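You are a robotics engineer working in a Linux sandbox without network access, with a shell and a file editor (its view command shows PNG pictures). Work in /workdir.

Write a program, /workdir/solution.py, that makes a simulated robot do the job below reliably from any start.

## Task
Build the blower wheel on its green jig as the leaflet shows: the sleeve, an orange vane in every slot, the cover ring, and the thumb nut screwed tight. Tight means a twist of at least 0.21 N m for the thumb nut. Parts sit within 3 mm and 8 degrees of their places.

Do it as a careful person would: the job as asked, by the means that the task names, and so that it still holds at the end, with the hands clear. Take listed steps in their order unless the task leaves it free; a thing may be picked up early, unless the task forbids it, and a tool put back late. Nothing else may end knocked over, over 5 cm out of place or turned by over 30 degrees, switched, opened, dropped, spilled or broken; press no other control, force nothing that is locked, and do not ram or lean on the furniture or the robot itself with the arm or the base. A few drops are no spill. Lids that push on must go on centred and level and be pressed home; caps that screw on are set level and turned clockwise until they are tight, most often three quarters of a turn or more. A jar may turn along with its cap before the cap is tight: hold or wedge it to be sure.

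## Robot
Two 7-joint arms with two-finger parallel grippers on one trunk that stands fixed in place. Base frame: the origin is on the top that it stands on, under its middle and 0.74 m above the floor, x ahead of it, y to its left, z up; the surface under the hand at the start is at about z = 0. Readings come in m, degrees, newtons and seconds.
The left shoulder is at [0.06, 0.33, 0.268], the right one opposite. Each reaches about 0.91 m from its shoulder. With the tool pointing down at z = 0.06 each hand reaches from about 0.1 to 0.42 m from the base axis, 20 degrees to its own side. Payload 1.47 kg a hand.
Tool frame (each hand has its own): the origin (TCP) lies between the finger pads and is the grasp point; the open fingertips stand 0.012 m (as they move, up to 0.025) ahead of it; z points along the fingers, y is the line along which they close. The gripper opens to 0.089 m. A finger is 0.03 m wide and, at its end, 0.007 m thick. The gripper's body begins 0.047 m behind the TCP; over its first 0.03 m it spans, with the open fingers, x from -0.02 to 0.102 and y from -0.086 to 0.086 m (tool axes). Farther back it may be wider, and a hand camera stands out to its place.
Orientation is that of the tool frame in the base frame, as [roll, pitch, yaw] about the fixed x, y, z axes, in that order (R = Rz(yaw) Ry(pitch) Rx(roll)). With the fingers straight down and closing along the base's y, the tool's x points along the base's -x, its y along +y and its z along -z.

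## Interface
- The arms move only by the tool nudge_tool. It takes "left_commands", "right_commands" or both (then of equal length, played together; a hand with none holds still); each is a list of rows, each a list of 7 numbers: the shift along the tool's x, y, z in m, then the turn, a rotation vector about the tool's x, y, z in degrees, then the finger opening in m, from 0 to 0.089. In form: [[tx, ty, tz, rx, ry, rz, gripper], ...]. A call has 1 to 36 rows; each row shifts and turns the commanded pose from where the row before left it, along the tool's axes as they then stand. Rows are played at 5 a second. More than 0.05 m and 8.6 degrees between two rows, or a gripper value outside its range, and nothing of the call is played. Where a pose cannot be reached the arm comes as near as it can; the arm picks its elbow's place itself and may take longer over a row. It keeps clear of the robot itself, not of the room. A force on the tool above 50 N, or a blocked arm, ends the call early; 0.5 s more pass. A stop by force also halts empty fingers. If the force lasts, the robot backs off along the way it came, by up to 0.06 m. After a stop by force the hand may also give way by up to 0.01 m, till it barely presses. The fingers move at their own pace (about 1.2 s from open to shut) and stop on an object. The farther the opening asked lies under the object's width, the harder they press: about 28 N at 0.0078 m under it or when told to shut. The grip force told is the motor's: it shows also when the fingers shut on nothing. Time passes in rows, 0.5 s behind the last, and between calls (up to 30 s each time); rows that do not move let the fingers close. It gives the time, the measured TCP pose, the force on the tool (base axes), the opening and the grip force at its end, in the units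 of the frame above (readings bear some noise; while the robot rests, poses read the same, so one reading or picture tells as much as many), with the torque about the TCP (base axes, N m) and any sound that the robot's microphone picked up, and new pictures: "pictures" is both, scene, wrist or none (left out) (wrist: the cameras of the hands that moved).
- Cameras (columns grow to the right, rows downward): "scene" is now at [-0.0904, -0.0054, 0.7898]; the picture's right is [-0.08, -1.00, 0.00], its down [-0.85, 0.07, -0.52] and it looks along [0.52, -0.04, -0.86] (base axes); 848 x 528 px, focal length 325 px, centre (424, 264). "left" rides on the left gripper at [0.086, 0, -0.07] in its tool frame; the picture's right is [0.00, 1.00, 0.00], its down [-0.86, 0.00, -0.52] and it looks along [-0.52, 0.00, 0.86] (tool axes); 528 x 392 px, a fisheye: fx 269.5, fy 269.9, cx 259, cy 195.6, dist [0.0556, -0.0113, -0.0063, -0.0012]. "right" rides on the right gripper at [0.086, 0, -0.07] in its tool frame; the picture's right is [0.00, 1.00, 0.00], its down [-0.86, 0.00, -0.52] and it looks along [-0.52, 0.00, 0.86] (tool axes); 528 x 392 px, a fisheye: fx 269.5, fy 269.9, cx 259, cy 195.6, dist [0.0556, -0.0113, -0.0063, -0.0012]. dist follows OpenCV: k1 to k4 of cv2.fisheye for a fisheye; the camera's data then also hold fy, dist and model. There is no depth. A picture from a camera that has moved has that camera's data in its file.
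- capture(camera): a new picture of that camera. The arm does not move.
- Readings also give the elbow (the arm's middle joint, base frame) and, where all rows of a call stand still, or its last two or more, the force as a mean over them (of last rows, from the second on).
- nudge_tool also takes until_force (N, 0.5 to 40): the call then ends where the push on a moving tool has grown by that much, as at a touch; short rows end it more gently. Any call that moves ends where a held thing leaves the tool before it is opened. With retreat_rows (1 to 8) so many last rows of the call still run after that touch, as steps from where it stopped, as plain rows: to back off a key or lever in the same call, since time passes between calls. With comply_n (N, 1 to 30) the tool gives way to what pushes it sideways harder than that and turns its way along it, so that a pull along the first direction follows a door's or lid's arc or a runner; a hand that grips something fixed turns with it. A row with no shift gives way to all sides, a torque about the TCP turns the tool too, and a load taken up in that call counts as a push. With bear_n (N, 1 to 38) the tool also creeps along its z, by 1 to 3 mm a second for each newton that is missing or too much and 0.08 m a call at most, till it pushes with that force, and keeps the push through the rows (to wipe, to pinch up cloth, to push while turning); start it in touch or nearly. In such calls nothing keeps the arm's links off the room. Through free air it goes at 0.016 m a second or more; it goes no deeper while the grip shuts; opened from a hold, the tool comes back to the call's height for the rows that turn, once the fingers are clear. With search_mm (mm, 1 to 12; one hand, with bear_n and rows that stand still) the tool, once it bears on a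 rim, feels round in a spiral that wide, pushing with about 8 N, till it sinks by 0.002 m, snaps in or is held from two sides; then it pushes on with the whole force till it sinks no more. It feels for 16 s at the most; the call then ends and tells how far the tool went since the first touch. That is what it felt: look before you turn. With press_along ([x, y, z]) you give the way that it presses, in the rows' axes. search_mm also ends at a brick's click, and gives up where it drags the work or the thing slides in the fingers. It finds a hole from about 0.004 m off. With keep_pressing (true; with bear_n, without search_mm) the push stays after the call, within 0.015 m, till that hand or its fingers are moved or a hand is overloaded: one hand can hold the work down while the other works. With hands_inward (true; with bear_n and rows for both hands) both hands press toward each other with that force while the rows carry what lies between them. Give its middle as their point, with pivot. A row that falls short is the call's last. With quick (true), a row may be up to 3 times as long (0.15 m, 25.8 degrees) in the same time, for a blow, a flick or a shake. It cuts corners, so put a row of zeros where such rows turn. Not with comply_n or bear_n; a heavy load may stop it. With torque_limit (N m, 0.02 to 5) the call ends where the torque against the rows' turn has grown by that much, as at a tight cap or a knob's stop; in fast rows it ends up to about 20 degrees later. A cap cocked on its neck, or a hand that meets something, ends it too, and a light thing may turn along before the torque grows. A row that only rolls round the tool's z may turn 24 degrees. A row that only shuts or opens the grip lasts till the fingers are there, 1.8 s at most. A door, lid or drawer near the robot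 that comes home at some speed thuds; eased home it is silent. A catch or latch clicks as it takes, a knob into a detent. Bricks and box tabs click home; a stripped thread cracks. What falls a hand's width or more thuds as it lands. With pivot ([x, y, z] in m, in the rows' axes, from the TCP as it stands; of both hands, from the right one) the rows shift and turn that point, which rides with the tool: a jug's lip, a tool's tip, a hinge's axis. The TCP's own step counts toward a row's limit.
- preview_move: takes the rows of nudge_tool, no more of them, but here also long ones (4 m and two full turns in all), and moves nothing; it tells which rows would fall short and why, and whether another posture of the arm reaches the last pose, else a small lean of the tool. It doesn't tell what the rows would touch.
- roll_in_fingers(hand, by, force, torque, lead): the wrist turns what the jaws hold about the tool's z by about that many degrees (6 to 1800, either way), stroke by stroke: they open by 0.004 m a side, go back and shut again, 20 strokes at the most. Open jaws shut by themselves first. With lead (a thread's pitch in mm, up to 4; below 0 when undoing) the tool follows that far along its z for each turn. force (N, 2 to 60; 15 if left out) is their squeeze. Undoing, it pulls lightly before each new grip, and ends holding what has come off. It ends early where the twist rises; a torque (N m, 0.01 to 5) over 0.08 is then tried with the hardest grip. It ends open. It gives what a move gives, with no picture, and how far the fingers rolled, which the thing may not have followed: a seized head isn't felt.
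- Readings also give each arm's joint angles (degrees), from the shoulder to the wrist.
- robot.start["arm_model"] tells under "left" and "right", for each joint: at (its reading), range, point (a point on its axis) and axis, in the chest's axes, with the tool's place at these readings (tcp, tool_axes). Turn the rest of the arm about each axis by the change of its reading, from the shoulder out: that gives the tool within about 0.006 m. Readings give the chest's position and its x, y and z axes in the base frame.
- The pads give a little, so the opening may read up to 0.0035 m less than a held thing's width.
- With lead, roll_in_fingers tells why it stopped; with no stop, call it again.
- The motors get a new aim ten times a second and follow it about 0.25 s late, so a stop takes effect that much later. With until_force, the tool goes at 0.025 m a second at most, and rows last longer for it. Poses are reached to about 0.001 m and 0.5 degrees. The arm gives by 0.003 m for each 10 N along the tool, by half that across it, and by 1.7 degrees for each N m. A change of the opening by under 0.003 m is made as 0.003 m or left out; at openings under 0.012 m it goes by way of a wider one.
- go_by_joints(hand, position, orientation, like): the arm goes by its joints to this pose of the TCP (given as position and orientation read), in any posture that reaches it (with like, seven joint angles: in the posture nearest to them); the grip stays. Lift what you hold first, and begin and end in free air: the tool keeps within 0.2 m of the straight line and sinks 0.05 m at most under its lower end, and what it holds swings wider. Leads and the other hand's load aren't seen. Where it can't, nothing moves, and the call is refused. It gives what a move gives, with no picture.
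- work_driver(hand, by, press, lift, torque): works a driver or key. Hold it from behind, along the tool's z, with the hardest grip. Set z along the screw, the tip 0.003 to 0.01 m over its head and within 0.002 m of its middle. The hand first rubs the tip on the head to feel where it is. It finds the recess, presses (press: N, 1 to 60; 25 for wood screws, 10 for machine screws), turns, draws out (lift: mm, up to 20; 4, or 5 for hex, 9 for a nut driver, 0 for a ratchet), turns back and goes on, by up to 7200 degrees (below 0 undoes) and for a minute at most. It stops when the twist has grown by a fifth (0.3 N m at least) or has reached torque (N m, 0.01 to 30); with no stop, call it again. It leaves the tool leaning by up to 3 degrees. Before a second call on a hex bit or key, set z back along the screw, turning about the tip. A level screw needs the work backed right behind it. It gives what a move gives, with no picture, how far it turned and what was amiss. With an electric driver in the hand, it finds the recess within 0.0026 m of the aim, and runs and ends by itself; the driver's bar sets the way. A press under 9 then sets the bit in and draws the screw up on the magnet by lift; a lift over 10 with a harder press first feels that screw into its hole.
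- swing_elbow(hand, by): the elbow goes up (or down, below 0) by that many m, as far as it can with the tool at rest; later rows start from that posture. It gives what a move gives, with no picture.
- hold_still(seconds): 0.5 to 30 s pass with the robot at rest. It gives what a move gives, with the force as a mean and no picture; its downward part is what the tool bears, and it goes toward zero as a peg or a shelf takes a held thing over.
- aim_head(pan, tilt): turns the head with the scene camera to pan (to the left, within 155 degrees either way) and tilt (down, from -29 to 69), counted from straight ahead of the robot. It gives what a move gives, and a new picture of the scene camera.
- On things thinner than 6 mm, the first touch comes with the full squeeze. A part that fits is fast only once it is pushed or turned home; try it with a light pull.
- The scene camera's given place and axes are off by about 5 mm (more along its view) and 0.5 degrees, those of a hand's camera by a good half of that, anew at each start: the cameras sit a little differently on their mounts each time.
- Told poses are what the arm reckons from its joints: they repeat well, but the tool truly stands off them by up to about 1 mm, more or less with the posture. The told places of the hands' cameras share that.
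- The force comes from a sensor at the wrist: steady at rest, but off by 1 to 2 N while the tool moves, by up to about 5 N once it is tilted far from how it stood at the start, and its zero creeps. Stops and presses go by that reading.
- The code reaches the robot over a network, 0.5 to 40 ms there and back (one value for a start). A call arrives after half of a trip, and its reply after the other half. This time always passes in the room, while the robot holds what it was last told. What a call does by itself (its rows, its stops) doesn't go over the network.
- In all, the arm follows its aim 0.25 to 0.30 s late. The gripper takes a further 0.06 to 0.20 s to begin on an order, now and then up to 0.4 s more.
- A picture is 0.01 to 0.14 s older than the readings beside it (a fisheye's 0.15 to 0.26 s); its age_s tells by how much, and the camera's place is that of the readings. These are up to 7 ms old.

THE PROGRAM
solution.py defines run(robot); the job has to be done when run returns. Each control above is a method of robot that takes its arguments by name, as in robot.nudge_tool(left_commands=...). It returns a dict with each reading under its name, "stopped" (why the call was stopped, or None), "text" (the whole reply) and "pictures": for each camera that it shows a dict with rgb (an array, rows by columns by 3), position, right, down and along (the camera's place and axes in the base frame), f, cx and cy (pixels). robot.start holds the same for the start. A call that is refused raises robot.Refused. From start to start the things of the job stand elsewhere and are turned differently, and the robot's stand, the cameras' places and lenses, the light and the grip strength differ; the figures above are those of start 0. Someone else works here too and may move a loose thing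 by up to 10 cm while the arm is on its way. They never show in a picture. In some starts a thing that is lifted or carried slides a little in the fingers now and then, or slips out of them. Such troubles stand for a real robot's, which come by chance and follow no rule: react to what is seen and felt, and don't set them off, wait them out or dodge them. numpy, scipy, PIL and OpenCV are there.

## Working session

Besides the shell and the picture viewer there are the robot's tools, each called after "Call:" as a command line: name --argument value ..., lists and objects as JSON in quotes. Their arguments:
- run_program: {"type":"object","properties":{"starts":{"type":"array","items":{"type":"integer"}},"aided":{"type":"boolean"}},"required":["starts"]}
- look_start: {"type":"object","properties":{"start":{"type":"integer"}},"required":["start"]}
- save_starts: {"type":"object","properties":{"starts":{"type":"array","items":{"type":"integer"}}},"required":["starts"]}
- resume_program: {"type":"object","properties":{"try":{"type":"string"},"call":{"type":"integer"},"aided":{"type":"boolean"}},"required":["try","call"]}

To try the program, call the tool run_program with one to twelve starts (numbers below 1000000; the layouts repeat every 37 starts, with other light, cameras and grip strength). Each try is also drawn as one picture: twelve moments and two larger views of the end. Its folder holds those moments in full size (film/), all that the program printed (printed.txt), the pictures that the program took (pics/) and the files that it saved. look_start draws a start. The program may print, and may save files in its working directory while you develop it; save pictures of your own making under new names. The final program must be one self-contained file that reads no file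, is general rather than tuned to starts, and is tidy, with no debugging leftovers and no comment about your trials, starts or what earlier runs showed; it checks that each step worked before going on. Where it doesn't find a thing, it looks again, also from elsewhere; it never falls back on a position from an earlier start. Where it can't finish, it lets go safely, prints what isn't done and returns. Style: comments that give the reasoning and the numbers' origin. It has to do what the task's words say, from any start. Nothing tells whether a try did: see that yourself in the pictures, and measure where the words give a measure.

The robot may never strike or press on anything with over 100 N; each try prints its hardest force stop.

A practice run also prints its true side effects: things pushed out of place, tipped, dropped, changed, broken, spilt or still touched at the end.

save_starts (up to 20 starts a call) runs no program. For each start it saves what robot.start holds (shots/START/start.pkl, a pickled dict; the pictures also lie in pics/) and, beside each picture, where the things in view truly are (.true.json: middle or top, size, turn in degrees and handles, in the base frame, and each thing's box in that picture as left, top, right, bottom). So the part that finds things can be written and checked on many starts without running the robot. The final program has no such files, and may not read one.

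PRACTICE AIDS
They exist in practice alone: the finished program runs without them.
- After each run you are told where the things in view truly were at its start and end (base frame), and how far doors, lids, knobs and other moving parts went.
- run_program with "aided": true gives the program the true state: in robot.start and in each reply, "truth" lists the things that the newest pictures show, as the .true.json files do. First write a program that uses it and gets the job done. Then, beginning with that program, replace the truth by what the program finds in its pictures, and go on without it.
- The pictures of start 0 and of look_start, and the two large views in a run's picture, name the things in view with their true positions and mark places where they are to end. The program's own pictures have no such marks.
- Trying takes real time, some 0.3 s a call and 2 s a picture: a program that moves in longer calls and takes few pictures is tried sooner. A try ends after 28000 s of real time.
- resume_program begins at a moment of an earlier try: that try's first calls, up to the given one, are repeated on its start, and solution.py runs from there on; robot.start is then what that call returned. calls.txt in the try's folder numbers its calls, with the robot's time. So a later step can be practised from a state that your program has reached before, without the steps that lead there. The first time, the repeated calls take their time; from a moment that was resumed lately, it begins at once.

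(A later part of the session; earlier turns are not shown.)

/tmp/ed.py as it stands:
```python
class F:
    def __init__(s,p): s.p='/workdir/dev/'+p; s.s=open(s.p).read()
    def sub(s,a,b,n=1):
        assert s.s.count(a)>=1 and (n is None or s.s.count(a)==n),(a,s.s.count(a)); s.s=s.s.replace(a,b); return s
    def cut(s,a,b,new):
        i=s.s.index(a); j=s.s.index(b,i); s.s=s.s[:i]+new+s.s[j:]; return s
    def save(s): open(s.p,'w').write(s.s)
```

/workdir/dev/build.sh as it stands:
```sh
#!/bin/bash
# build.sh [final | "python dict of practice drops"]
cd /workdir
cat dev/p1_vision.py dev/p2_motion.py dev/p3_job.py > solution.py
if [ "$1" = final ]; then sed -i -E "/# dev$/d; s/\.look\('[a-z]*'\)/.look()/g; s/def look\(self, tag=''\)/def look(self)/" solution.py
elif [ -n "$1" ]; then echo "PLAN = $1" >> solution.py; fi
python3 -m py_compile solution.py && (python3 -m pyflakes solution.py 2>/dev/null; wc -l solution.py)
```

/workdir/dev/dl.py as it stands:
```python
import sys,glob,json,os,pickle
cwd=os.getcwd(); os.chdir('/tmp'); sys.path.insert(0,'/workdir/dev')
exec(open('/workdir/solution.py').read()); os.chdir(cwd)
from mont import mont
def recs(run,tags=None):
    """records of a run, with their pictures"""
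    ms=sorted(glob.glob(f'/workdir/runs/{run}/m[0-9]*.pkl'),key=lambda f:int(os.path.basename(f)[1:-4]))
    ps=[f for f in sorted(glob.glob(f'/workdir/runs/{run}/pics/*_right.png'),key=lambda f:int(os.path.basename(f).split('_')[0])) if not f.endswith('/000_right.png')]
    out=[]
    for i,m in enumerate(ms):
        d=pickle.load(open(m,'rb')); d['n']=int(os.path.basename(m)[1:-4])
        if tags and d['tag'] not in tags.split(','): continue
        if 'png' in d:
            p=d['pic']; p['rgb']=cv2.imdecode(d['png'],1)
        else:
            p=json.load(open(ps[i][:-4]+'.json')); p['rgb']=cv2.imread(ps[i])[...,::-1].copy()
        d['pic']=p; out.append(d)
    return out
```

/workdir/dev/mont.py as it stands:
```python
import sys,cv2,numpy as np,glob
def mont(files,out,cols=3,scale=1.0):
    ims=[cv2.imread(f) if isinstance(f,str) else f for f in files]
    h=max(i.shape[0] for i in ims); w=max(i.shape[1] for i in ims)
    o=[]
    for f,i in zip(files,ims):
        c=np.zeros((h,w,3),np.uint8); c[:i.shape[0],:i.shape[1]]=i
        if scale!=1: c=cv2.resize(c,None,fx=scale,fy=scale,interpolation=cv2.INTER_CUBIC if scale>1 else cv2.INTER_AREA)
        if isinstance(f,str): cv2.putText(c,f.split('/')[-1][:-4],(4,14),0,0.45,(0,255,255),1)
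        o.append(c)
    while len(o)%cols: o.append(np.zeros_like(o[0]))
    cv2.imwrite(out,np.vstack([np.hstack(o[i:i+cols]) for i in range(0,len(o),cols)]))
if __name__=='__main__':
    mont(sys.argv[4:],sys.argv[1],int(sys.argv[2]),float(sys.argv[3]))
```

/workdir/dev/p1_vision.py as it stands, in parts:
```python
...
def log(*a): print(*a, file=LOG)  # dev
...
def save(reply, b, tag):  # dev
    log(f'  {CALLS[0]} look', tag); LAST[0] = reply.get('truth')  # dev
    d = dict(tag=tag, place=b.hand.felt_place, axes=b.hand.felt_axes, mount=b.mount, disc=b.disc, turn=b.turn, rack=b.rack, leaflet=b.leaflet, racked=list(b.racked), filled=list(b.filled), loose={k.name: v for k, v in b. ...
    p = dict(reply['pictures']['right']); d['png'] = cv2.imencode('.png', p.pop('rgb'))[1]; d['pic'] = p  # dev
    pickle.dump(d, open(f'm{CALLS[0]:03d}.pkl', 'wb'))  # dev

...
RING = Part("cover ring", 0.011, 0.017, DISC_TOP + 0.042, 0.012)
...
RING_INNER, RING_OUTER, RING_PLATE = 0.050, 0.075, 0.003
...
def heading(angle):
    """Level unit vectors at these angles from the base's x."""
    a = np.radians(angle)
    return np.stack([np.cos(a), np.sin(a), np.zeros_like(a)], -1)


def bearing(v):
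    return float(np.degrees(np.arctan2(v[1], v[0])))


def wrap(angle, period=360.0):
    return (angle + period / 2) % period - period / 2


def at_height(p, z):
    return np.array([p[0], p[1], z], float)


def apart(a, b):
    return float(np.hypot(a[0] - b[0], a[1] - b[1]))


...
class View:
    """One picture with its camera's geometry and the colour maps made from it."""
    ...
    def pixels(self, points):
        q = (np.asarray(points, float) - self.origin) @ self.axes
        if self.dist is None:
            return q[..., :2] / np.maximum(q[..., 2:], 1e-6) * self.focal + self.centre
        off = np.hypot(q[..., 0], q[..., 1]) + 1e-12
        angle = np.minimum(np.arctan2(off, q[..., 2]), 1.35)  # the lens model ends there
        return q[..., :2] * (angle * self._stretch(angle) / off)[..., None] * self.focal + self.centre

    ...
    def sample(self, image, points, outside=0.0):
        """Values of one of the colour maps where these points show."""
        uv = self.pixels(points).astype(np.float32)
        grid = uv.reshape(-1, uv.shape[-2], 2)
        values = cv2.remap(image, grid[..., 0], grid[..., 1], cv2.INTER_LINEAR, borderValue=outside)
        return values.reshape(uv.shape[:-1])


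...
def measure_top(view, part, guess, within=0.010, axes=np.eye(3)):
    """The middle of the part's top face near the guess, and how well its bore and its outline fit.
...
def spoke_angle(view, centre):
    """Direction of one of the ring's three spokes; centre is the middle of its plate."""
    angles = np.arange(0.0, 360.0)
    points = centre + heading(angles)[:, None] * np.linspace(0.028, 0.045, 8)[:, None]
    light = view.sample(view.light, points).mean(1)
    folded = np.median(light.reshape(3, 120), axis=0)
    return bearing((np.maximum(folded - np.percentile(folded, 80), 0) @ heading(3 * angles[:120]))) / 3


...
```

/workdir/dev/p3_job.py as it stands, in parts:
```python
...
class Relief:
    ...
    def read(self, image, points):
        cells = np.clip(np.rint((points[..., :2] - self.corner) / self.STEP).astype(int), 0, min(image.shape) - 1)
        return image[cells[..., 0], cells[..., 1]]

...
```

```bash
cd /workdir; cat > /tmp/st.py <<'E'
import glob,re,numpy as np,collections
n=lambda s:[float(x) for x in re.findall(r'-?\d+\.?\d*(?:e-?\d+)?',s)]
R=[];S=[]
for f in sorted(glob.glob('/workdir/runs/0[2-5]*_start*/log.txt')):
    run=f.split('/')[-2].replace('_start',':')
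    if int(run[:3])<24: continue
    L=open(f).read().split('\n'); cur=None; fresh=True
    for i,l in enumerate(L):
        t=l.split()
        if not t: continue
        if t[:2]==['NOTE','spokes'] and len(n(l))>4: g=n(l); S.append((run,g[0],(g[4]-30+60)%120-60))
        if t[0]=='corner' and t[1]!='None': cur=dict(run=run,cy=n(l)[0]*1000,cz=n(l)[1]*1000,s=None,marks=n(l)[-1])
        elif t[0]=='VANE' and cur: cur['k'],cur['lean']=int(t[1]),int(t[3])
        elif t[0]=='left' and cur: cur['left']=float(t[1])
        elif t[0]=='searched' and cur: cur['s']=n(l)
        elif t[0]=='sunk' and cur and 'left' in cur:
            cur['end']=n(l)[-3:]; cur['ok']=bool(re.search(r'op=0\.01[0-9]',L[i+1]))
            if cur['cz']<3: R.append(cur)
            cur=None
print(len(R),'searched',np.mean([r['s'] is not None for r in R]).round(2),'ok',np.mean([r['ok'] for r in R]).round(3))
for k in range(12):
    q=[r for r in R if r['k']==k]; e=np.array([r['end'] for r in q if r['ok'] and r['s']]); a=np.array([r['end'] for r in q if r['ok'] and not r['s']])
    print(k,len(q),'srch %.2f'%np.mean([r['s'] is not None for r in q]),'fail',sum(not r['ok'] for r in q),'end(s)',e.mean(0)[:2].round(2) if len(e) else '',e.std(0)[:2].round(2) if len(e) else '','end(direct)',a.mean(0)[:2].round(2),a.std(0)[:2].round(2))
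by=collections.defaultdict(list)
for r in R: by[r['run']].append(r['s'] is not None)
print(' '.join(f'{k}={sum(v)}/{len(v)}' for k,v in by.items() if k[:3] in('036','053','056')))
d=np.array([s[1]-s[2] for s in S]); print('spoke error',len(d),np.percentile(d,[0,5,50,95,100]).round(1),[(s[0],s[1],s[2]) for s in S if abs(s[1]-s[2])>2.4])
E
python3 /tmp/st.py
```

```text
839 searched 0.49 ok 0.968
0 69 srch 0.41 fail 1 end(s) [ 0.17 -0.07] [0.42 0.56] end(direct) [0.4  0.02] [0.35 0.27]
1 69 srch 0.45 fail 2 end(s) [-0.13  0.05] [0.51 0.5 ] end(direct) [0.29 0.17] [0.31 0.31]
2 67 srch 0.60 fail 1 end(s) [-0.34  0.08] [0.59 0.59] end(direct) [0.15 0.17] [0.32 0.37]
3 70 srch 0.60 fail 3 end(s) [-0.38 -0.1 ] [0.72 0.53] end(direct) [-0.2   0.25] [0.25 0.35]
4 70 srch 0.37 fail 1 end(s) [-0.05 -0.02] [0.62 0.56] end(direct) [ 0.01 -0.29] [0.35 0.27]
5 69 srch 0.61 fail 3 end(s) [-0.19  0.09] [0.46 0.58] end(direct) [ 0.12 -0.23] [0.29 0.26]
6 75 srch 0.65 fail 9 end(s) [-0.09 -0.14] [0.57 0.51] end(direct) [ 0.19 -0.05] [0.37 0.29]
7 68 srch 0.51 fail 1 end(s) [-0.13 -0.03] [0.51 0.41] end(direct) [0.15 0.25] [0.31 0.28]
8 66 srch 0.47 fail 2 end(s) [-0.26  0.34] [0.62 0.57] end(direct) [-0.1   0.24] [0.36 0.38]
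9 70 srch 0.43 fail 0 end(s) [ 0.01 -0.39] [0.54 0.62] end(direct) [ 0.01 -0.29] [0.29 0.34]
10 76 srch 0.33 fail 2 end(s) [ 0.13 -0.35] [0.6  0.48] end(direct) [ 0.17 -0.29] [0.32 0.24]
11 70 srch 0.41 fail 2 end(s) [ 0.13 -0.15] [0.51 0.48] end(direct) [ 0.29 -0.22] [0.34 0.32]
036:0=8/12 036:2=4/12 036:27=6/10 036:3=3/12 036:33=6/12 036:34=3/11 036:36=5/12 036:6=7/11 053:58=6/13 053:66=9/12 053:68=4/12 053:69=5/10 053:70=7/11 053:71=5/11 056:104=4/12 056:105=6/12
spoke error 90 [-0.7 -0.3  0.3  3.4  4. ] [('041:45', 3.7, 0.0), ('041:45', -0.6, -4.0), ('042:38', 5.0, 1.0), ('042:38', -1.3, -4.0), ('051:61', 2.3, -1.0), ('051:61', -1.3, -4.0), ('053:68', 3.3, 0.0), ('053:68', -1.3, -4.0), ('056:105', 3.7, 0.0), ('056:105', -0.3, -4.0)]
```

```bash
cd /workdir; cat > /tmp/sp.py <<'E'
import sys; sys.path.insert(0,'/workdir/dev')
from dl import *
ims=[]
for run in ('056_start105','056_start104'):
    d=recs(run,'spokes')[0]; v=View(d['pic'],d['mount']); c=at_height(d['disc'],RING.seat+RING_PLATE)
    im=cv2.resize(d['pic']['rgb'][...,::-1],None,fx=2,fy=2,interpolation=cv2.INTER_CUBIC)
    T=[t for t in d['truth'] if 'ring' in t['name']][0]
    for a in range(3):
        for r in (0.028,0.045):
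            cv2.circle(im,tuple(int(x) for x in 2*v.pixels(c+r*heading(T['yaw']-30+120*a))+0.5),2,(0,0,255),-1)
    ims.append(im[150:600,290:760])
mont(ims,'/tmp/m.png',2)
E
python3 /tmp/sp.py
```

```text
(no output)
```

View /tmp/m.png

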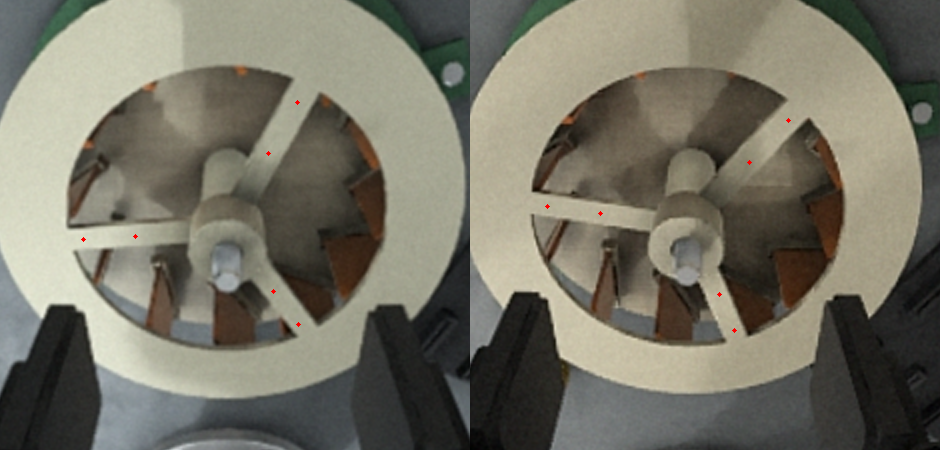

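```bash
cd /workdir; cat > /tmp/sp2.py <<'E'
import sys; sys.path.insert(0,'/workdir/dev')
from dl import *
from multiprocessing import Pool
def new(view, centre, half=0.004, m=0.001):
    turns = np.arange(-60, 60, 0.5)
    angles = turns[:, None, None] + np.array([[0], [120], [240]])
    middles = centre + heading(angles) * np.linspace(0.028, 0.045, 8)[:, None]
    inside, outside = (np.log(view.sample(view.light, middles + np.multiply.outer([off, -off], heading(angles + 90))) + 15)
                       for off in (half - m, half + m))
    return float(turns[cv2.GaussianBlur(np.clip(inside - outside, -0.3, 0.3).mean((0, 2, 3))[None],(0,1),2).argmax()])
def new2(view, centre, half=0.004, m=0.001):
    turns = np.arange(-60, 60, 0.5)
    angles = turns[:, None, None] + np.array([[0], [120], [240]])
    middles = centre + heading(angles) * np.linspace(0.028, 0.045, 8)[:, None]
    inside, outside = (np.log(view.sample(view.light, middles + np.multiply.outer([off, -off], heading(angles + 90))) + 15)
                       for off in (half - m, half + m))
    return float(turns[(inside - outside).mean((0, 2, 3)).argmax()])
def job(run):
    out=[]
    try: ds=recs(run,'spokes,hover')
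    except Exception: return []
    for d in ds:
        T=[t for t in (d.get('truth') or []) if 'ring' in t['name']]
        if not T or T[0]['tilt']>2 or apart(T[0]['centre'],d['place'])>0.03: continue
        t=T[0]; v=View(d['pic'],d['mount'])
        if d['tag']=='spokes': c=at_height(d['disc'],RING.seat+RING_PLATE)
        elif t['centre'][2]<0.012: c=at_height(measure_top(v,RING,at_height(t['centre'],RING.height))[0],RING_PLATE)
        else: continue
        out.append([d['tag']=='spokes']+[wrap(a-(t['yaw']-30),120) for a in (spoke_angle(v,c),new(v,c),new2(v,c),new2(v,c,0.004,0.0015),new2(v,c,0.0035),new2(v,c,0.0045))])
    return out
r=np.array(sum(Pool(2).map(job,[os.path.basename(f) for f in sorted(glob.glob('/workdir/runs/0[345]*_start*'))]),[]))
for k in (1,0):
    q=r[r[:,0]==k][:,1:]; print(len(q)); print(np.percentile(q,[0,5,50,95,100],axis=0).round(1))
E
python3 /tmp/sp2.py
```

```text
90
[[-0.7 -0.5 -1.  -0.5 -1.  -1.5]
 [-0.3 -0.3 -0.5 -0.5 -0.5 -0.5]
 [ 0.3  0.   0.5  0.5  0.   0.5]
 [ 3.4  0.5  1.   1.   1.   1. ]
 [ 4.   1.   1.5  1.   1.5  1. ]]
102
[[-0.9 -0.5 -0.5 -0.5 -0.5 -0.5]
 [-0.5 -0.5 -0.5 -0.5 -0.5 -0.5]
 [ 0.1  0.   0.   0.   0.   0. ]
 [ 0.6  0.5  0.5  0.5  0.5  0.5]
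 [ 0.7  0.5  0.5  1.   0.5  0.5]]
```

```bash
cd /workdir; python3 - <<'E'
exec(open('/tmp/ed.py').read())
F('p1_vision.py').sub('''    angles = np.arange(0.0, 360.0)
    points = centre + heading(angles)[:, None] * np.linspace(0.028, 0.045, 8)[:, None]
    light = view.sample(view.light, points).mean(1)
    folded = np.median(light.reshape(3, 120), axis=0)
    return bearing((np.maximum(folded - np.percentile(folded, 80), 0) @ heading(3 * angles[:120]))) / 3
''','''    turns = np.arange(-60, 60, 0.5)
    angles = turns[:, None, None] + np.array([[0], [120], [240]])
    middles = centre + heading(angles) * np.linspace(0.028, 0.045, 8)[:, None]
    # A spoke is 8 mm wide, and brighter just inside both its edges than just outside them.
    inside, outside = (np.log(view.sample(view.light, middles + np.multiply.outer([off, -off], heading(angles + 90))) + 15)
                       for off in (0.0025, 0.0055))
    return float(turns[(inside - outside).mean((0, 2, 3)).argmax()])
''').save()
E
dev/build.sh; python3 /tmp/sp2.py | cut -c1-8; dev/build.sh final; python3 /tmp/lint.py; cp solution.py dev/final_b.py; md5sum solution.py
```

```text
1926 solution.py
90
[[-0.5 -
 [-0.5 -
 [ 0.5  
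 [ 1.   
 [ 1.   
102
[[-0.5 -
 [-0.5 -
 [ 0.   
 [ 0.5  
 [ 1.   
1843 solution.py
19f01ca95a0e0e2ba6bb78edf3c62a64  solution.py
```

Call:
run_program --starts '[112,114,117,119,121,124,127,130,133,135,142,147]' --aided false

```text
start 112: the program ran to its end; ended at 654 s after 267 calls; force stops 0; side effects: none; picture: runs/057_start112/film.png
truly, at the start (base frame, m): orange vane middle [0.234, -0.363, 0.027], turned 0.0 degrees; orange vane middle [0.234, -0.401, 0.027], turned 0.0 degrees; orange vane middle [0.234, -0.439, 0.027], turned 0.0 degrees; orange vane middle [0.234, -0.477, 0.027], turned 0.0 degrees; orange vane middle [0.29, -0.363, 0.027], turned 0.0 degrees; orange vane middle [0.29, -0.401, 0.027], turned 0.0 degrees; orange vane middle [0.29, -0.439, 0.027], turned 0.0 degrees; orange vane middle [0.29, -0.477, 0.027], turned 0.0 degrees; orange vane middle [0.346, -0.363, 0.027], turned 0.0 degrees; orange vane middle [0.346, -0.401, 0.027], turned 0.0 degrees; orange vane middle [0.346, -0.439, 0.027], turned 0.0 degrees; orange vane middle [0.346, -0.477, 0.027], turned 0.0 degrees; spacer sleeve middle [0.393, -0.149, 0.021], turned 23.0 degrees; cover ring middle [0.333, -0.003, 0.009], turned -174.0 degrees; thumb nut middle [0.124, -0.433, 0.007], turned -49.0 degrees; leaflet middle [0.571, -0.246, 0.133], turned -93.0 degrees
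truly, at the end (base frame, m): orange vane middle [0.326, -0.199, 0.046], turned 63.0 degrees; orange vane middle [0.249, -0.174, 0.046], turned -27.0 degrees; orange vane middle [0.217, -0.222, 0.046], turned 32.0 degrees; orange vane middle [0.324, -0.256, 0.046], turned 3.0 degrees; orange vane middle [0.272, -0.283, 0.046], turned -58.0 degrees; orange vane middle [0.302, -0.276, 0.046], turned -28.0 degrees; orange vane middle [0.333, -0.228, 0.046], turned 33.0 degrees; orange vane middle [0.278, -0.167, 0.046], turned 122.0 degrees; orange vane middle [0.306, -0.176, 0.046], turned 93.0 degrees; orange vane middle [0.226, -0.194, 0.046], turned 2.0 degrees; orange vane middle [0.224, -0.251, 0.046], turned 63.0 degrees; orange vane middle [0.244, -0.274, 0.046], turned 93.0 degrees; spacer sleeve middle [0.275, -0.225, 0.046], turned 16.0 degrees; cover ring middle [0.275, -0.225, 0.075], turned 147.0 degrees; thumb nut middle [0.275, -0.225, 0.091], turned 24.0 degrees; wheel disc middle [0.275, -0.225, 0.053], turned -92.0 degrees
The wheel is built and the thumb nut is tight.

start 114: the program ran to its end; ended at 1051 s after 432 calls; force stops 0; side effects: none; picture: runs/057_start114/film.png
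truly, at the start (base frame, m): orange vane middle [0.184, -0.313, 0.027], turned 0.0 degrees; orange vane middle [0.184, -0.351, 0.027], turned 0.0 degrees; orange vane middle [0.184, -0.389, 0.027], turned 0.0 degrees; orange vane middle [0.184, -0.427, 0.027], turned 0.0 degrees; orange vane middle [0.24, -0.313, 0.027], turned 0.0 degrees; orange vane middle [0.24, -0.351, 0.027], turned 0.0 degrees; orange vane middle [0.24, -0.389, 0.027], turned 0.0 degrees; orange vane middle [0.24, -0.427, 0.027], turned 0.0 degrees; orange vane middle [0.296, -0.313, 0.027], turned 0.0 degrees; orange vane middle [0.296, -0.351, 0.027], turned 0.0 degrees; orange vane middle [0.296, -0.389, 0.027], turned 0.0 degrees; orange vane middle [0.296, -0.427, 0.027], turned 0.0 degrees; spacer sleeve middle [0.094, -0.161, 0.021], turned -38.0 degrees; cover ring middle [0.193, 0.019, 0.009], turned -67.0 degrees; thumb nut middle [0.363, -0.023, 0.007], turned 166.0 degrees; leaflet middle [0.511, -0.074, 0.133], turned -85.0 degrees
truly, at the end (base frame, m): orange vane middle [0.168, -0.175, 0.046], turned 35.0 degrees; orange vane middle [0.175, -0.204, 0.046], turned 65.0 degrees; orange vane middle [0.196, -0.225, 0.046], turned 96.0 degrees; orange vane middle [0.225, -0.233, 0.046], turned -55.0 degrees; orange vane middle [0.254, -0.125, 0.046], turned 95.0 degrees; orange vane middle [0.225, -0.117, 0.046], turned 125.0 degrees; orange vane middle [0.196, -0.125, 0.046], turned -25.0 degrees; orange vane middle [0.175, -0.146, 0.046], turned -175.0 degrees; orange vane middle [0.254, -0.225, 0.046], turned -25.0 degrees; orange vane middle [0.275, -0.204, 0.046], turned 5.0 degrees; orange vane middle [0.283, -0.175, 0.046], turned 35.0 degrees; orange vane middle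 [0.276, -0.146, 0.046], turned 65.0 degrees; spacer sleeve middle [0.225, -0.175, 0.046], turned -69.0 degrees; cover ring middle [0.225, -0.175, 0.075], turned -90.0 degrees; thumb nut middle [0.225, -0.175, 0.091], turned 38.0 degrees; wheel disc middle [0.225, -0.175, 0.053], turned -90.0 degrees
Trouble: it slipped out of the fingers.
Trouble: it slipped out of the fingers.
The wheel is built and the thumb nut is tight.

start 117: the program ran to its end; ended at 680 s after 280 calls; force stops 0; side effects: none; picture: runs/057_start117/film.png
truly, at the start (base frame, m): orange vane middle [0.234, -0.363, 0.027], turned 0.0 degrees; orange vane middle [0.234, -0.401, 0.027], turned 0.0 degrees; orange vane middle [0.234, -0.439, 0.027], turned 0.0 degrees; orange vane middle [0.234, -0.477, 0.027], turned 0.0 degrees; orange vane middle [0.29, -0.363, 0.027], turned 0.0 degrees; orange vane middle [0.29, -0.401, 0.027], turned 0.0 degrees; orange vane middle [0.29, -0.439, 0.027], turned 0.0 degrees; orange vane middle [0.29, -0.477, 0.027], turned 0.0 degrees; orange vane middle [0.346, -0.363, 0.027], turned 0.0 degrees; orange vane middle [0.346, -0.401, 0.027], turned 0.0 degrees; orange vane middle [0.346, -0.439, 0.027], turned 0.0 degrees; orange vane middle [0.346, -0.477, 0.027], turned 0.0 degrees; spacer sleeve middle [0.199, -0.116, 0.021], turned -164.0 degrees; cover ring middle [0.317, -0.033, 0.009], turned 8.0 degrees; thumb nut middle [0.413, -0.407, 0.007], turned -93.0 degrees; leaflet middle [0.557, -0.143, 0.133], turned -84.0 degrees
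truly, at the end (base frame, m): orange vane middle [0.325, -0.195, 0.046], turned 66.0 degrees; orange vane middle [0.246, -0.175, 0.046], turned -24.0 degrees; orange vane middle [0.217, -0.226, 0.046], turned 36.0 degrees; orange vane middle [0.326, -0.253, 0.046], turned 6.0 degrees; orange vane middle [0.276, -0.283, 0.046], turned -54.0 degrees; orange vane middle [0.305, -0.275, 0.046], turned -25.0 degrees; orange vane middle [0.333, -0.224, 0.046], turned 35.0 degrees; orange vane middle [0.274, -0.167, 0.046], turned 126.0 degrees; orange vane middle [0.303, -0.174, 0.046], turned 96.0 degrees; orange vane middle [0.224, -0.196, 0.046], turned 6.0 degrees; orange vane middle [0.225, -0.255, 0.046], turned 66.0 degrees; orange vane middle [0.247, -0.276, 0.046], turned 96.0 degrees; spacer sleeve middle [0.275, -0.225, 0.046], turned 140.0 degrees; cover ring middle [0.275, -0.225, 0.075], turned 31.0 degrees; thumb nut middle [0.275, -0.225, 0.091], turned -64.0 degrees; wheel disc middle [0.275, -0.225, 0.053], turned -89.0 degrees
The wheel is built and the thumb nut is tight.

start 119: the program ran to its end; ended at 663 s after 271 calls; force stops 0; side effects: none; picture: runs/057_start119/film.png
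truly, at the start (base frame, m): orange vane middle [0.234, -0.363, 0.027], turned 0.0 degrees; orange vane middle [0.234, -0.401, 0.027], turned 0.0 degrees; orange vane middle [0.234, -0.439, 0.027], turned 0.0 degrees; orange vane middle [0.234, -0.477, 0.027], turned 0.0 degrees; orange vane middle [0.29, -0.363, 0.027], turned 0.0 degrees; orange vane middle [0.29, -0.401, 0.027], turned 0.0 degrees; orange vane middle [0.29, -0.439, 0.027], turned 0.0 degrees; orange vane middle [0.29, -0.477, 0.027], turned 0.0 degrees; orange vane middle [0.346, -0.363, 0.027], turned 0.0 degrees; orange vane middle [0.346, -0.401, 0.027], turned 0.0 degrees; orange vane middle [0.346, -0.439, 0.027], turned 0.0 degrees; orange vane middle [0.346, -0.477, 0.027], turned 0.0 degrees; spacer sleeve middle [0.43, -0.243, 0.021], turned 110.0 degrees; cover ring middle [0.257, -0.025, 0.009], turned -163.0 degrees; thumb nut middle [0.118, -0.258, 0.007], turned 40.0 degrees; small black dome nut middle [0.455, 0.14, 0.012], turned -82.0 degrees
truly, at the end (base frame, m): orange vane middle [0.326, -0.197, 0.046], turned 63.0 degrees; orange vane middle [0.248, -0.175, 0.046], turned -27.0 degrees; orange vane middle [0.217, -0.223, 0.046], turned 32.0 degrees; orange vane middle [0.324, -0.256, 0.046], turned 3.0 degrees; orange vane middle [0.273, -0.283, 0.046], turned -58.0 degrees; orange vane middle [0.302, -0.276, 0.046], turned -27.0 degrees; orange vane middle [0.333, -0.227, 0.046], turned 33.0 degrees; orange vane middle [0.276, -0.168, 0.046], turned 123.0 degrees; orange vane middle [0.305, -0.176, 0.046], turned 93.0 degrees; orange vane middle [0.226, -0.194, 0.046], turned 3.0 degrees; orange vane middle [0.224, -0.252, 0.046], turned 63.0 degrees; orange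 vane middle [0.244, -0.274, 0.046], turned 92.0 degrees; spacer sleeve middle [0.275, -0.225, 0.046], turned 74.0 degrees; cover ring middle [0.275, -0.225, 0.075], turned 148.0 degrees; thumb nut middle [0.275, -0.225, 0.091], turned -2.0 degrees; wheel disc middle [0.275, -0.225, 0.053], turned -92.0 degrees
The wheel is built and the thumb nut is tight.

start 121: the program ran to its end; ended at 663 s after 282 calls; force stops 0; side effects: none; picture: runs/057_start121/film.png
truly, at the start (base frame, m): orange vane middle [0.234, -0.363, 0.027], turned 0.0 degrees; orange vane middle [0.234, -0.401, 0.027], turned 0.0 degrees; orange vane middle [0.234, -0.439, 0.027], turned 0.0 degrees; orange vane middle [0.234, -0.477, 0.027], turned 0.0 degrees; orange vane middle [0.29, -0.363, 0.027], turned 0.0 degrees; orange vane middle [0.29, -0.401, 0.027], turned 0.0 degrees; orange vane middle [0.29, -0.439, 0.027], turned 0.0 degrees; orange vane middle [0.29, -0.477, 0.027], turned 0.0 degrees; orange vane middle [0.346, -0.363, 0.027], turned 0.0 degrees; orange vane middle [0.346, -0.401, 0.027], turned 0.0 degrees; orange vane middle [0.346, -0.439, 0.027], turned 0.0 degrees; orange vane middle [0.346, -0.477, 0.027], turned 0.0 degrees; spacer sleeve middle [0.428, -0.393, 0.021], turned 72.0 degrees; cover ring middle [0.349, -0.023, 0.009], turned -64.0 degrees; thumb nut middle [0.41, -0.171, 0.007], turned -112.0 degrees; leaflet middle [0.566, -0.188, 0.133], turned -91.0 degrees
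truly, at the end (base frame, m): orange vane middle [0.325, -0.197, 0.046], turned 64.0 degrees; orange vane middle [0.247, -0.174, 0.046], turned -26.0 degrees; orange vane middle [0.217, -0.224, 0.046], turned 34.0 degrees; orange vane middle [0.324, -0.254, 0.046], turned 4.0 degrees; orange vane middle [0.274, -0.283, 0.046], turned -56.0 degrees; orange vane middle [0.303, -0.276, 0.046], turned -26.0 degrees; orange vane middle [0.332, -0.225, 0.046], turned 34.0 degrees; orange vane middle [0.276, -0.167, 0.046], turned 124.0 degrees; orange vane middle [0.304, -0.176, 0.046], turned 94.0 degrees; orange vane middle [0.225, -0.195, 0.046], turned 4.0 degrees; orange vane middle [0.224, -0.253, 0.046], turned 64.0 degrees; orange vane middle [0.245, -0.275, 0.046], turned 94.0 degrees; spacer sleeve middle [0.275, -0.225, 0.046], turned 138.0 degrees; cover ring middle [0.275, -0.225, 0.075], turned -91.0 degrees; thumb nut middle [0.275, -0.225, 0.091], turned -158.0 degrees; wheel disc middle [0.275, -0.225, 0.053], turned -91.0 degrees
The wheel is built and the thumb nut is tight.

start 124: the program ran to its end; ended at 684 s after 274 calls; force stops 0; side effects: none; picture: runs/057_start124/film.png
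truly, at the start (base frame, m): orange vane middle [0.184, -0.263, 0.027], turned 0.0 degrees; orange vane middle [0.184, -0.301, 0.027], turned 0.0 degrees; orange vane middle [0.184, -0.339, 0.027], turned 0.0 degrees; orange vane middle [0.184, -0.377, 0.027], turned 0.0 degrees; orange vane middle [0.24, -0.263, 0.027], turned 0.0 degrees; orange vane middle [0.24, -0.301, 0.027], turned 0.0 degrees; orange vane middle [0.24, -0.339, 0.027], turned 0.0 degrees; orange vane middle [0.24, -0.377, 0.027], turned 0.0 degrees; orange vane middle [0.296, -0.263, 0.027], turned 0.0 degrees; orange vane middle [0.296, -0.301, 0.027], turned 0.0 degrees; orange vane middle [0.296, -0.339, 0.027], turned 0.0 degrees; orange vane middle [0.296, -0.377, 0.027], turned 0.0 degrees; spacer sleeve middle [0.336, -0.218, 0.021], turned 1.0 degrees; cover ring middle [0.269, 0.096, 0.009], turned 105.0 degrees; thumb nut middle [0.28, -0.442, 0.007], turned -106.0 degrees; leaflet middle [0.514, -0.134, 0.133], turned -94.0 degrees
truly, at the end (base frame, m): orange vane middle [0.195, -0.175, 0.046], turned 94.0 degrees; orange vane middle [0.167, -0.124, 0.046], turned 34.0 degrees; orange vane middle [0.175, -0.095, 0.046], turned 3.0 degrees; orange vane middle [0.174, -0.153, 0.046], turned 64.0 degrees; orange vane middle [0.197, -0.074, 0.046], turned -26.0 degrees; orange vane middle [0.255, -0.075, 0.046], turned 94.0 degrees; orange vane middle [0.276, -0.098, 0.046], turned 64.0 degrees; orange vane middle [0.227, -0.067, 0.046], turned 124.0 degrees; orange vane middle [0.283, -0.127, 0.046], turned 34.0 degrees; orange vane middle [0.253, -0.176, 0.046], turned -26.0 degrees; orange vane middle [0.224, -0.183, 0.046], turned 124.0 degrees; orange vane middle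 [0.275, -0.155, 0.046], turned 4.0 degrees; spacer sleeve middle [0.226, -0.125, 0.046], turned 6.0 degrees; cover ring middle [0.225, -0.125, 0.075], turned 150.0 degrees; thumb nut middle [0.225, -0.125, 0.091], turned 23.0 degrees; wheel disc middle [0.225, -0.125, 0.053], turned -91.0 degrees
The wheel is built and the thumb nut is tight.

start 127: the program ran to its end; ended at 691 s after 292 calls; force stops 0; side effects: none; picture: runs/057_start127/film.png
truly, at the start (base frame, m): orange vane middle [0.234, -0.313, 0.027], turned 0.0 degrees; orange vane middle [0.234, -0.351, 0.027], turned 0.0 degrees; orange vane middle [0.234, -0.389, 0.027], turned 0.0 degrees; orange vane middle [0.234, -0.427, 0.027], turned 0.0 degrees; orange vane middle [0.29, -0.313, 0.027], turned 0.0 degrees; orange vane middle [0.29, -0.351, 0.027], turned 0.0 degrees; orange vane middle [0.29, -0.389, 0.027], turned 0.0 degrees; orange vane middle [0.29, -0.427, 0.027], turned 0.0 degrees; orange vane middle [0.346, -0.313, 0.027], turned 0.0 degrees; orange vane middle [0.346, -0.351, 0.027], turned 0.0 degrees; orange vane middle [0.346, -0.389, 0.027], turned 0.0 degrees; orange vane middle [0.346, -0.427, 0.027], turned 0.0 degrees; spacer sleeve middle [0.419, -0.297, 0.021], turned 50.0 degrees; cover ring middle [0.34, 0.009, 0.009], turned -94.0 degrees; thumb nut middle [0.146, -0.482, 0.007], turned 71.0 degrees; leaflet middle [0.555, -0.201, 0.133], turned -92.0 degrees
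truly, at the end (base frame, m): orange vane middle [0.325, -0.146, 0.046], turned 65.0 degrees; orange vane middle [0.304, -0.125, 0.046], turned 95.0 degrees; orange vane middle [0.224, -0.146, 0.046], turned 5.0 degrees; orange vane middle [0.246, -0.225, 0.046], turned 95.0 degrees; orange vane middle [0.275, -0.233, 0.046], turned -55.0 degrees; orange vane middle [0.304, -0.225, 0.046], turned -25.0 degrees; orange vane middle [0.325, -0.204, 0.046], turned 5.0 degrees; orange vane middle [0.333, -0.175, 0.046], turned 35.0 degrees; orange vane middle [0.275, -0.117, 0.046], turned 125.0 degrees; orange vane middle [0.246, -0.125, 0.046], turned -25.0 degrees; orange vane middle [0.217, -0.175, 0.046], turned 35.0 degrees; orange vane middle [0.225, -0.204, 0.046], turned 65.0 degrees; spacer sleeve middle [0.275, -0.176, 0.046], turned -4.0 degrees; cover ring middle [0.275, -0.175, 0.075], turned -90.0 degrees; thumb nut middle [0.275, -0.175, 0.091], turned 158.0 degrees; wheel disc middle [0.275, -0.175, 0.053], turned -90.0 degrees
Trouble: it slipped out of the fingers.
The wheel is built and the thumb nut is tight.

start 130: the program ran to its end; ended at 688 s after 285 calls; force stops 0; side effects: none; picture: runs/057_start130/film.png
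truly, at the start (base frame, m): orange vane middle [0.184, -0.213, 0.027], turned 0.0 degrees; orange vane middle [0.184, -0.251, 0.027], turned 0.0 degrees; orange vane middle [0.184, -0.289, 0.027], turned 0.0 degrees; orange vane middle [0.184, -0.327, 0.027], turned 0.0 degrees; orange vane middle [0.24, -0.213, 0.027], turned 0.0 degrees; orange vane middle [0.24, -0.251, 0.027], turned 0.0 degrees; orange vane middle [0.24, -0.289, 0.027], turned 0.0 degrees; orange vane middle [0.24, -0.327, 0.027], turned 0.0 degrees; orange vane middle [0.296, -0.213, 0.027], turned 0.0 degrees; orange vane middle [0.296, -0.251, 0.027], turned 0.0 degrees; orange vane middle [0.296, -0.289, 0.027], turned 0.0 degrees; orange vane middle [0.296, -0.327, 0.027], turned 0.0 degrees; spacer sleeve middle [0.356, -0.21, 0.021], turned -72.0 degrees; cover ring middle [0.291, 0.135, 0.009], turned -12.0 degrees; thumb nut middle [0.356, -0.142, 0.007], turned -93.0 degrees; leaflet middle [0.515, -0.073, 0.133], turned -93.0 degrees
truly, at the end (base frame, m): orange vane middle [0.175, -0.045, 0.046], turned 4.0 degrees; orange vane middle [0.195, -0.125, 0.046], turned 94.0 degrees; orange vane middle [0.175, -0.103, 0.046], turned 64.0 degrees; orange vane middle [0.167, -0.074, 0.046], turned 34.0 degrees; orange vane middle [0.224, -0.133, 0.046], turned 124.0 degrees; orange vane middle [0.197, -0.024, 0.046], turned 154.0 degrees; orange vane middle [0.226, -0.017, 0.046], turned 124.0 degrees; orange vane middle [0.255, -0.025, 0.046], turned 94.0 degrees; orange vane middle [0.276, -0.047, 0.046], turned 64.0 degrees; orange vane middle [0.283, -0.076, 0.046], turned 34.0 degrees; orange vane middle [0.275, -0.105, 0.046], turned 4.0 degrees; orange vane middle [0.254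, -0.126, 0.046], turned -26.0 degrees; spacer sleeve middle [0.225, -0.075, 0.046], turned 171.0 degrees; cover ring middle [0.225, -0.075, 0.075], turned 31.0 degrees; thumb nut middle [0.225, -0.075, 0.091], turned 28.0 degrees; wheel disc middle [0.225, -0.075, 0.053], turned -91.0 degrees
The wheel is built and the thumb nut is tight.

start 133: the program ran to its end; ended at 738 s after 298 calls; force stops 0; side effects: none; picture: runs/057_start133/film.png
truly, at the start (base frame, m): orange vane middle [0.234, -0.313, 0.027], turned 0.0 degrees; orange vane middle [0.234, -0.351, 0.027], turned 0.0 degrees; orange vane middle [0.234, -0.389, 0.027], turned 0.0 degrees; orange vane middle [0.234, -0.427, 0.027], turned 0.0 degrees; orange vane middle [0.29, -0.313, 0.027], turned 0.0 degrees; orange vane middle [0.29, -0.351, 0.027], turned 0.0 degrees; orange vane middle [0.29, -0.389, 0.027], turned 0.0 degrees; orange vane middle [0.29, -0.427, 0.027], turned 0.0 degrees; orange vane middle [0.346, -0.313, 0.027], turned 0.0 degrees; orange vane middle [0.346, -0.351, 0.027], turned 0.0 degrees; orange vane middle [0.346, -0.389, 0.027], turned 0.0 degrees; orange vane middle [0.346, -0.427, 0.027], turned 0.0 degrees; spacer sleeve middle [0.435, 0.002, 0.021], turned 162.0 degrees; cover ring middle [0.249, 0.038, 0.009], turned -177.0 degrees; thumb nut middle [0.434, -0.425, 0.007], turned 133.0 degrees; leaflet middle [0.569, -0.175, 0.133], turned -90.0 degrees
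truly, at the end (base frame, m): orange vane middle [0.326, -0.148, 0.046], turned 63.0 degrees; orange vane middle [0.305, -0.126, 0.046], turned 93.0 degrees; orange vane middle [0.226, -0.144, 0.046], turned 3.0 degrees; orange vane middle [0.245, -0.224, 0.046], turned 93.0 degrees; orange vane middle [0.273, -0.233, 0.046], turned -57.0 degrees; orange vane middle [0.303, -0.226, 0.046], turned -27.0 degrees; orange vane middle [0.325, -0.205, 0.046], turned 4.0 degrees; orange vane middle [0.333, -0.177, 0.046], turned 34.0 degrees; orange vane middle [0.277, -0.117, 0.046], turned 123.0 degrees; orange vane middle [0.247, -0.124, 0.046], turned -27.0 degrees; orange vane middle [0.217, -0.173, 0.046], turned 33.0 degrees; orange vane middle [0.224, -0.202, 0.046], turned 63.0 degrees; spacer sleeve middle [0.276, -0.175, 0.046], turned 31.0 degrees; cover ring middle [0.275, -0.175, 0.075], turned 149.0 degrees; thumb nut middle [0.275, -0.175, 0.091], turned -110.0 degrees; wheel disc middle [0.275, -0.175, 0.053], turned -92.0 degrees
The wheel is built and the thumb nut is tight.

start 135: the program ran to its end; ended at 671 s after 277 calls; force stops 0; side effects: none; picture: runs/057_start135/film.png
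truly, at the start (base frame, m): orange vane middle [0.234, -0.363, 0.027], turned 0.0 degrees; orange vane middle [0.234, -0.401, 0.027], turned 0.0 degrees; orange vane middle [0.234, -0.439, 0.027], turned 0.0 degrees; orange vane middle [0.234, -0.477, 0.027], turned 0.0 degrees; orange vane middle [0.29, -0.363, 0.027], turned 0.0 degrees; orange vane middle [0.29, -0.401, 0.027], turned 0.0 degrees; orange vane middle [0.29, -0.439, 0.027], turned 0.0 degrees; orange vane middle [0.29, -0.477, 0.027], turned 0.0 degrees; orange vane middle [0.346, -0.363, 0.027], turned 0.0 degrees; orange vane middle [0.346, -0.401, 0.027], turned 0.0 degrees; orange vane middle [0.346, -0.439, 0.027], turned 0.0 degrees; orange vane middle [0.346, -0.477, 0.027], turned 0.0 degrees; spacer sleeve middle [0.388, -0.367, 0.021], turned -52.0 degrees; cover ring middle [0.347, -0.009, 0.009], turned -141.0 degrees; thumb nut middle [0.445, -0.387, 0.007], turned 106.0 degrees; leaflet middle [0.577, -0.141, 0.133], turned -92.0 degrees
truly, at the end (base frame, m): orange vane middle [0.325, -0.195, 0.046], turned 66.0 degrees; orange vane middle [0.246, -0.175, 0.046], turned -24.0 degrees; orange vane middle [0.217, -0.226, 0.046], turned 36.0 degrees; orange vane middle [0.326, -0.253, 0.046], turned 6.0 degrees; orange vane middle [0.276, -0.283, 0.046], turned -54.0 degrees; orange vane middle [0.305, -0.275, 0.046], turned -24.0 degrees; orange vane middle [0.333, -0.224, 0.046], turned 36.0 degrees; orange vane middle [0.274, -0.167, 0.046], turned 126.0 degrees; orange vane middle [0.303, -0.174, 0.046], turned 96.0 degrees; orange vane middle [0.225, -0.197, 0.046], turned 6.0 degrees; orange vane middle [0.225, -0.254, 0.046], turned 66.0 degrees; orange vane middle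 [0.247, -0.276, 0.046], turned 96.0 degrees; spacer sleeve middle [0.275, -0.225, 0.046], turned -26.0 degrees; cover ring middle [0.275, -0.225, 0.075], turned 150.0 degrees; thumb nut middle [0.275, -0.225, 0.091], turned -151.0 degrees; wheel disc middle [0.275, -0.225, 0.053], turned -89.0 degrees
The wheel is built and the thumb nut is tight.

start 142: the program ran to its end; ended at 955 s after 389 calls; force stops 0; side effects: none; picture: runs/057_start142/film.png
truly, at the start (base frame, m): orange vane middle [0.234, -0.363, 0.027], turned 0.0 degrees; orange vane middle [0.234, -0.401, 0.027], turned 0.0 degrees; orange vane middle [0.234, -0.439, 0.027], turned 0.0 degrees; orange vane middle [0.234, -0.477, 0.027], turned 0.0 degrees; orange vane middle [0.29, -0.363, 0.027], turned 0.0 degrees; orange vane middle [0.29, -0.401, 0.027], turned 0.0 degrees; orange vane middle [0.29, -0.439, 0.027], turned 0.0 degrees; orange vane middle [0.29, -0.477, 0.027], turned 0.0 degrees; orange vane middle [0.346, -0.363, 0.027], turned 0.0 degrees; orange vane middle [0.346, -0.401, 0.027], turned 0.0 degrees; orange vane middle [0.346, -0.439, 0.027], turned 0.0 degrees; orange vane middle [0.346, -0.477, 0.027], turned 0.0 degrees; spacer sleeve middle [0.387, -0.402, 0.021], turned 109.0 degrees; cover ring middle [0.336, -0.002, 0.009], turned 168.0 degrees; thumb nut middle [0.409, -0.327, 0.007], turned 110.0 degrees; leaflet middle [0.57, -0.187, 0.133], turned -88.0 degrees
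truly, at the end (base frame, m): orange vane middle [0.325, -0.196, 0.046], turned 65.0 degrees; orange vane middle [0.246, -0.175, 0.046], turned -25.0 degrees; orange vane middle [0.217, -0.225, 0.046], turned 35.0 degrees; orange vane middle [0.325, -0.254, 0.046], turned 5.0 degrees; orange vane middle [0.275, -0.283, 0.046], turned -55.0 degrees; orange vane middle [0.304, -0.275, 0.046], turned -25.0 degrees; orange vane middle [0.333, -0.225, 0.046], turned 35.0 degrees; orange vane middle [0.275, -0.167, 0.046], turned 125.0 degrees; orange vane middle [0.304, -0.174, 0.046], turned 95.0 degrees; orange vane middle [0.225, -0.196, 0.046], turned 5.0 degrees; orange vane middle [0.225, -0.254, 0.046], turned 65.0 degrees; orange vane middle [0.246, -0.275, 0.046], turned 95.0 degrees; spacer sleeve middle [0.275, -0.225, 0.046], turned -116.0 degrees; cover ring middle [0.275, -0.225, 0.075], turned 150.0 degrees; thumb nut middle [0.275, -0.225, 0.091], turned 63.0 degrees; wheel disc middle [0.275, -0.225, 0.053], turned -90.0 degrees
Trouble: it slipped out of the fingers.
Trouble: it slipped out of the fingers.
The wheel is built and the thumb nut is tight.

start 147: the program ran to its end; ended at 629 s after 273 calls; force stops 0; side effects: none; picture: runs/057_start147/film.png
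truly, at the start (base frame, m): orange vane middle [0.234, -0.313, 0.027], turned 0.0 degrees; orange vane middle [0.234, -0.351, 0.027], turned 0.0 degrees; orange vane middle [0.234, -0.389, 0.027], turned 0.0 degrees; orange vane middle [0.234, -0.427, 0.027], turned 0.0 degrees; orange vane middle [0.29, -0.313, 0.027], turned 0.0 degrees; orange vane middle [0.29, -0.351, 0.027], turned 0.0 degrees; orange vane middle [0.29, -0.389, 0.027], turned 0.0 degrees; orange vane middle [0.29, -0.427, 0.027], turned 0.0 degrees; orange vane middle [0.346, -0.313, 0.027], turned 0.0 degrees; orange vane middle [0.346, -0.351, 0.027], turned 0.0 degrees; orange vane middle [0.346, -0.389, 0.027], turned 0.0 degrees; orange vane middle [0.346, -0.427, 0.027], turned 0.0 degrees; spacer sleeve middle [0.398, -0.276, 0.021], turned -174.0 degrees; cover ring middle [0.239, 0.026, 0.009], turned 178.0 degrees; thumb nut middle [0.421, -0.482, 0.007], turned 178.0 degrees; leaflet middle [0.576, -0.16, 0.133], turned -90.0 degrees
truly, at the end (base frame, m): orange vane middle [0.326, -0.147, 0.046], turned 64.0 degrees; orange vane middle [0.305, -0.126, 0.046], turned 94.0 degrees; orange vane middle [0.226, -0.145, 0.046], turned 4.0 degrees; orange vane middle [0.245, -0.225, 0.046], turned 94.0 degrees; orange vane middle [0.274, -0.233, 0.046], turned -56.0 degrees; orange vane middle [0.303, -0.226, 0.046], turned -26.0 degrees; orange vane middle [0.324, -0.205, 0.046], turned 3.0 degrees; orange vane middle [0.333, -0.176, 0.046], turned 34.0 degrees; orange vane middle [0.276, -0.117, 0.046], turned 124.0 degrees; orange vane middle [0.248, -0.124, 0.046], turned -26.0 degrees; orange vane middle [0.217, -0.174, 0.046], turned 34.0 degrees; orange vane middle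 [0.224, -0.203, 0.046], turned 64.0 degrees; spacer sleeve middle [0.275, -0.175, 0.046], turned -156.0 degrees; cover ring middle [0.275, -0.175, 0.075], turned 149.0 degrees; thumb nut middle [0.275, -0.175, 0.091], turned -129.0 degrees; wheel disc middle [0.275, -0.175, 0.053], turned -91.0 degrees
The wheel is built and the thumb nut is tight.
```

```bash
cd /workdir; md5sum solution.py dev/final_b.py runs/057_start142/solution.py; grep -c -E "# dev|pickle|open\(|truth" solution.py; python3 - <<'E'
import cv2,glob,sys; sys.path.insert(0,'dev')
from mont import mont
ims=[]
for s in (112,114,117,119,121,124,127,130,133,135,142,147):
    im=cv2.imread(f'runs/057_start{s}/film.png')[640:900,820:1090]; im=cv2.resize(im,None,fx=0.7,fy=0.7,interpolation=cv2.INTER_AREA)
    cv2.putText(im,str(s),(3,13),0,0.5,(255,255,255),1); ims.append(im)
mont(ims,'/tmp/m.png',6)
E
```

```text
19f01ca95a0e0e2ba6bb78edf3c62a64  solution.py
19f01ca95a0e0e2ba6bb78edf3c62a64  dev/final_b.py
19f01ca95a0e0e2ba6bb78edf3c62a64  runs/057_start142/solution.py
0
```

View /tmp/m.png

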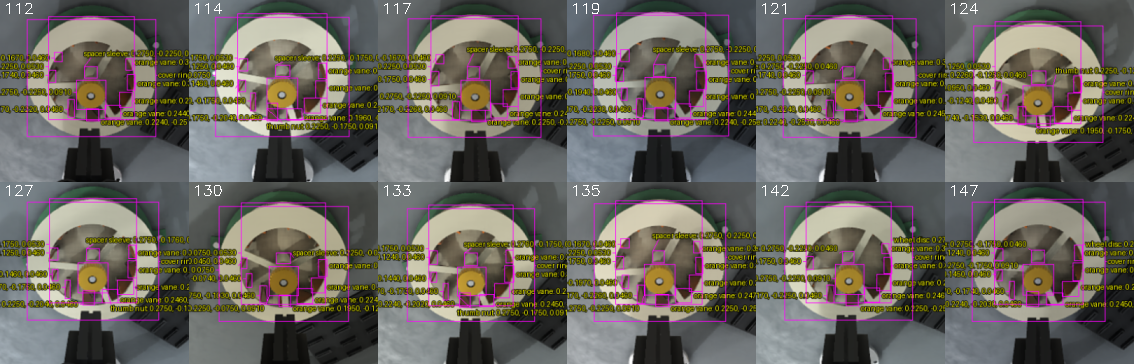

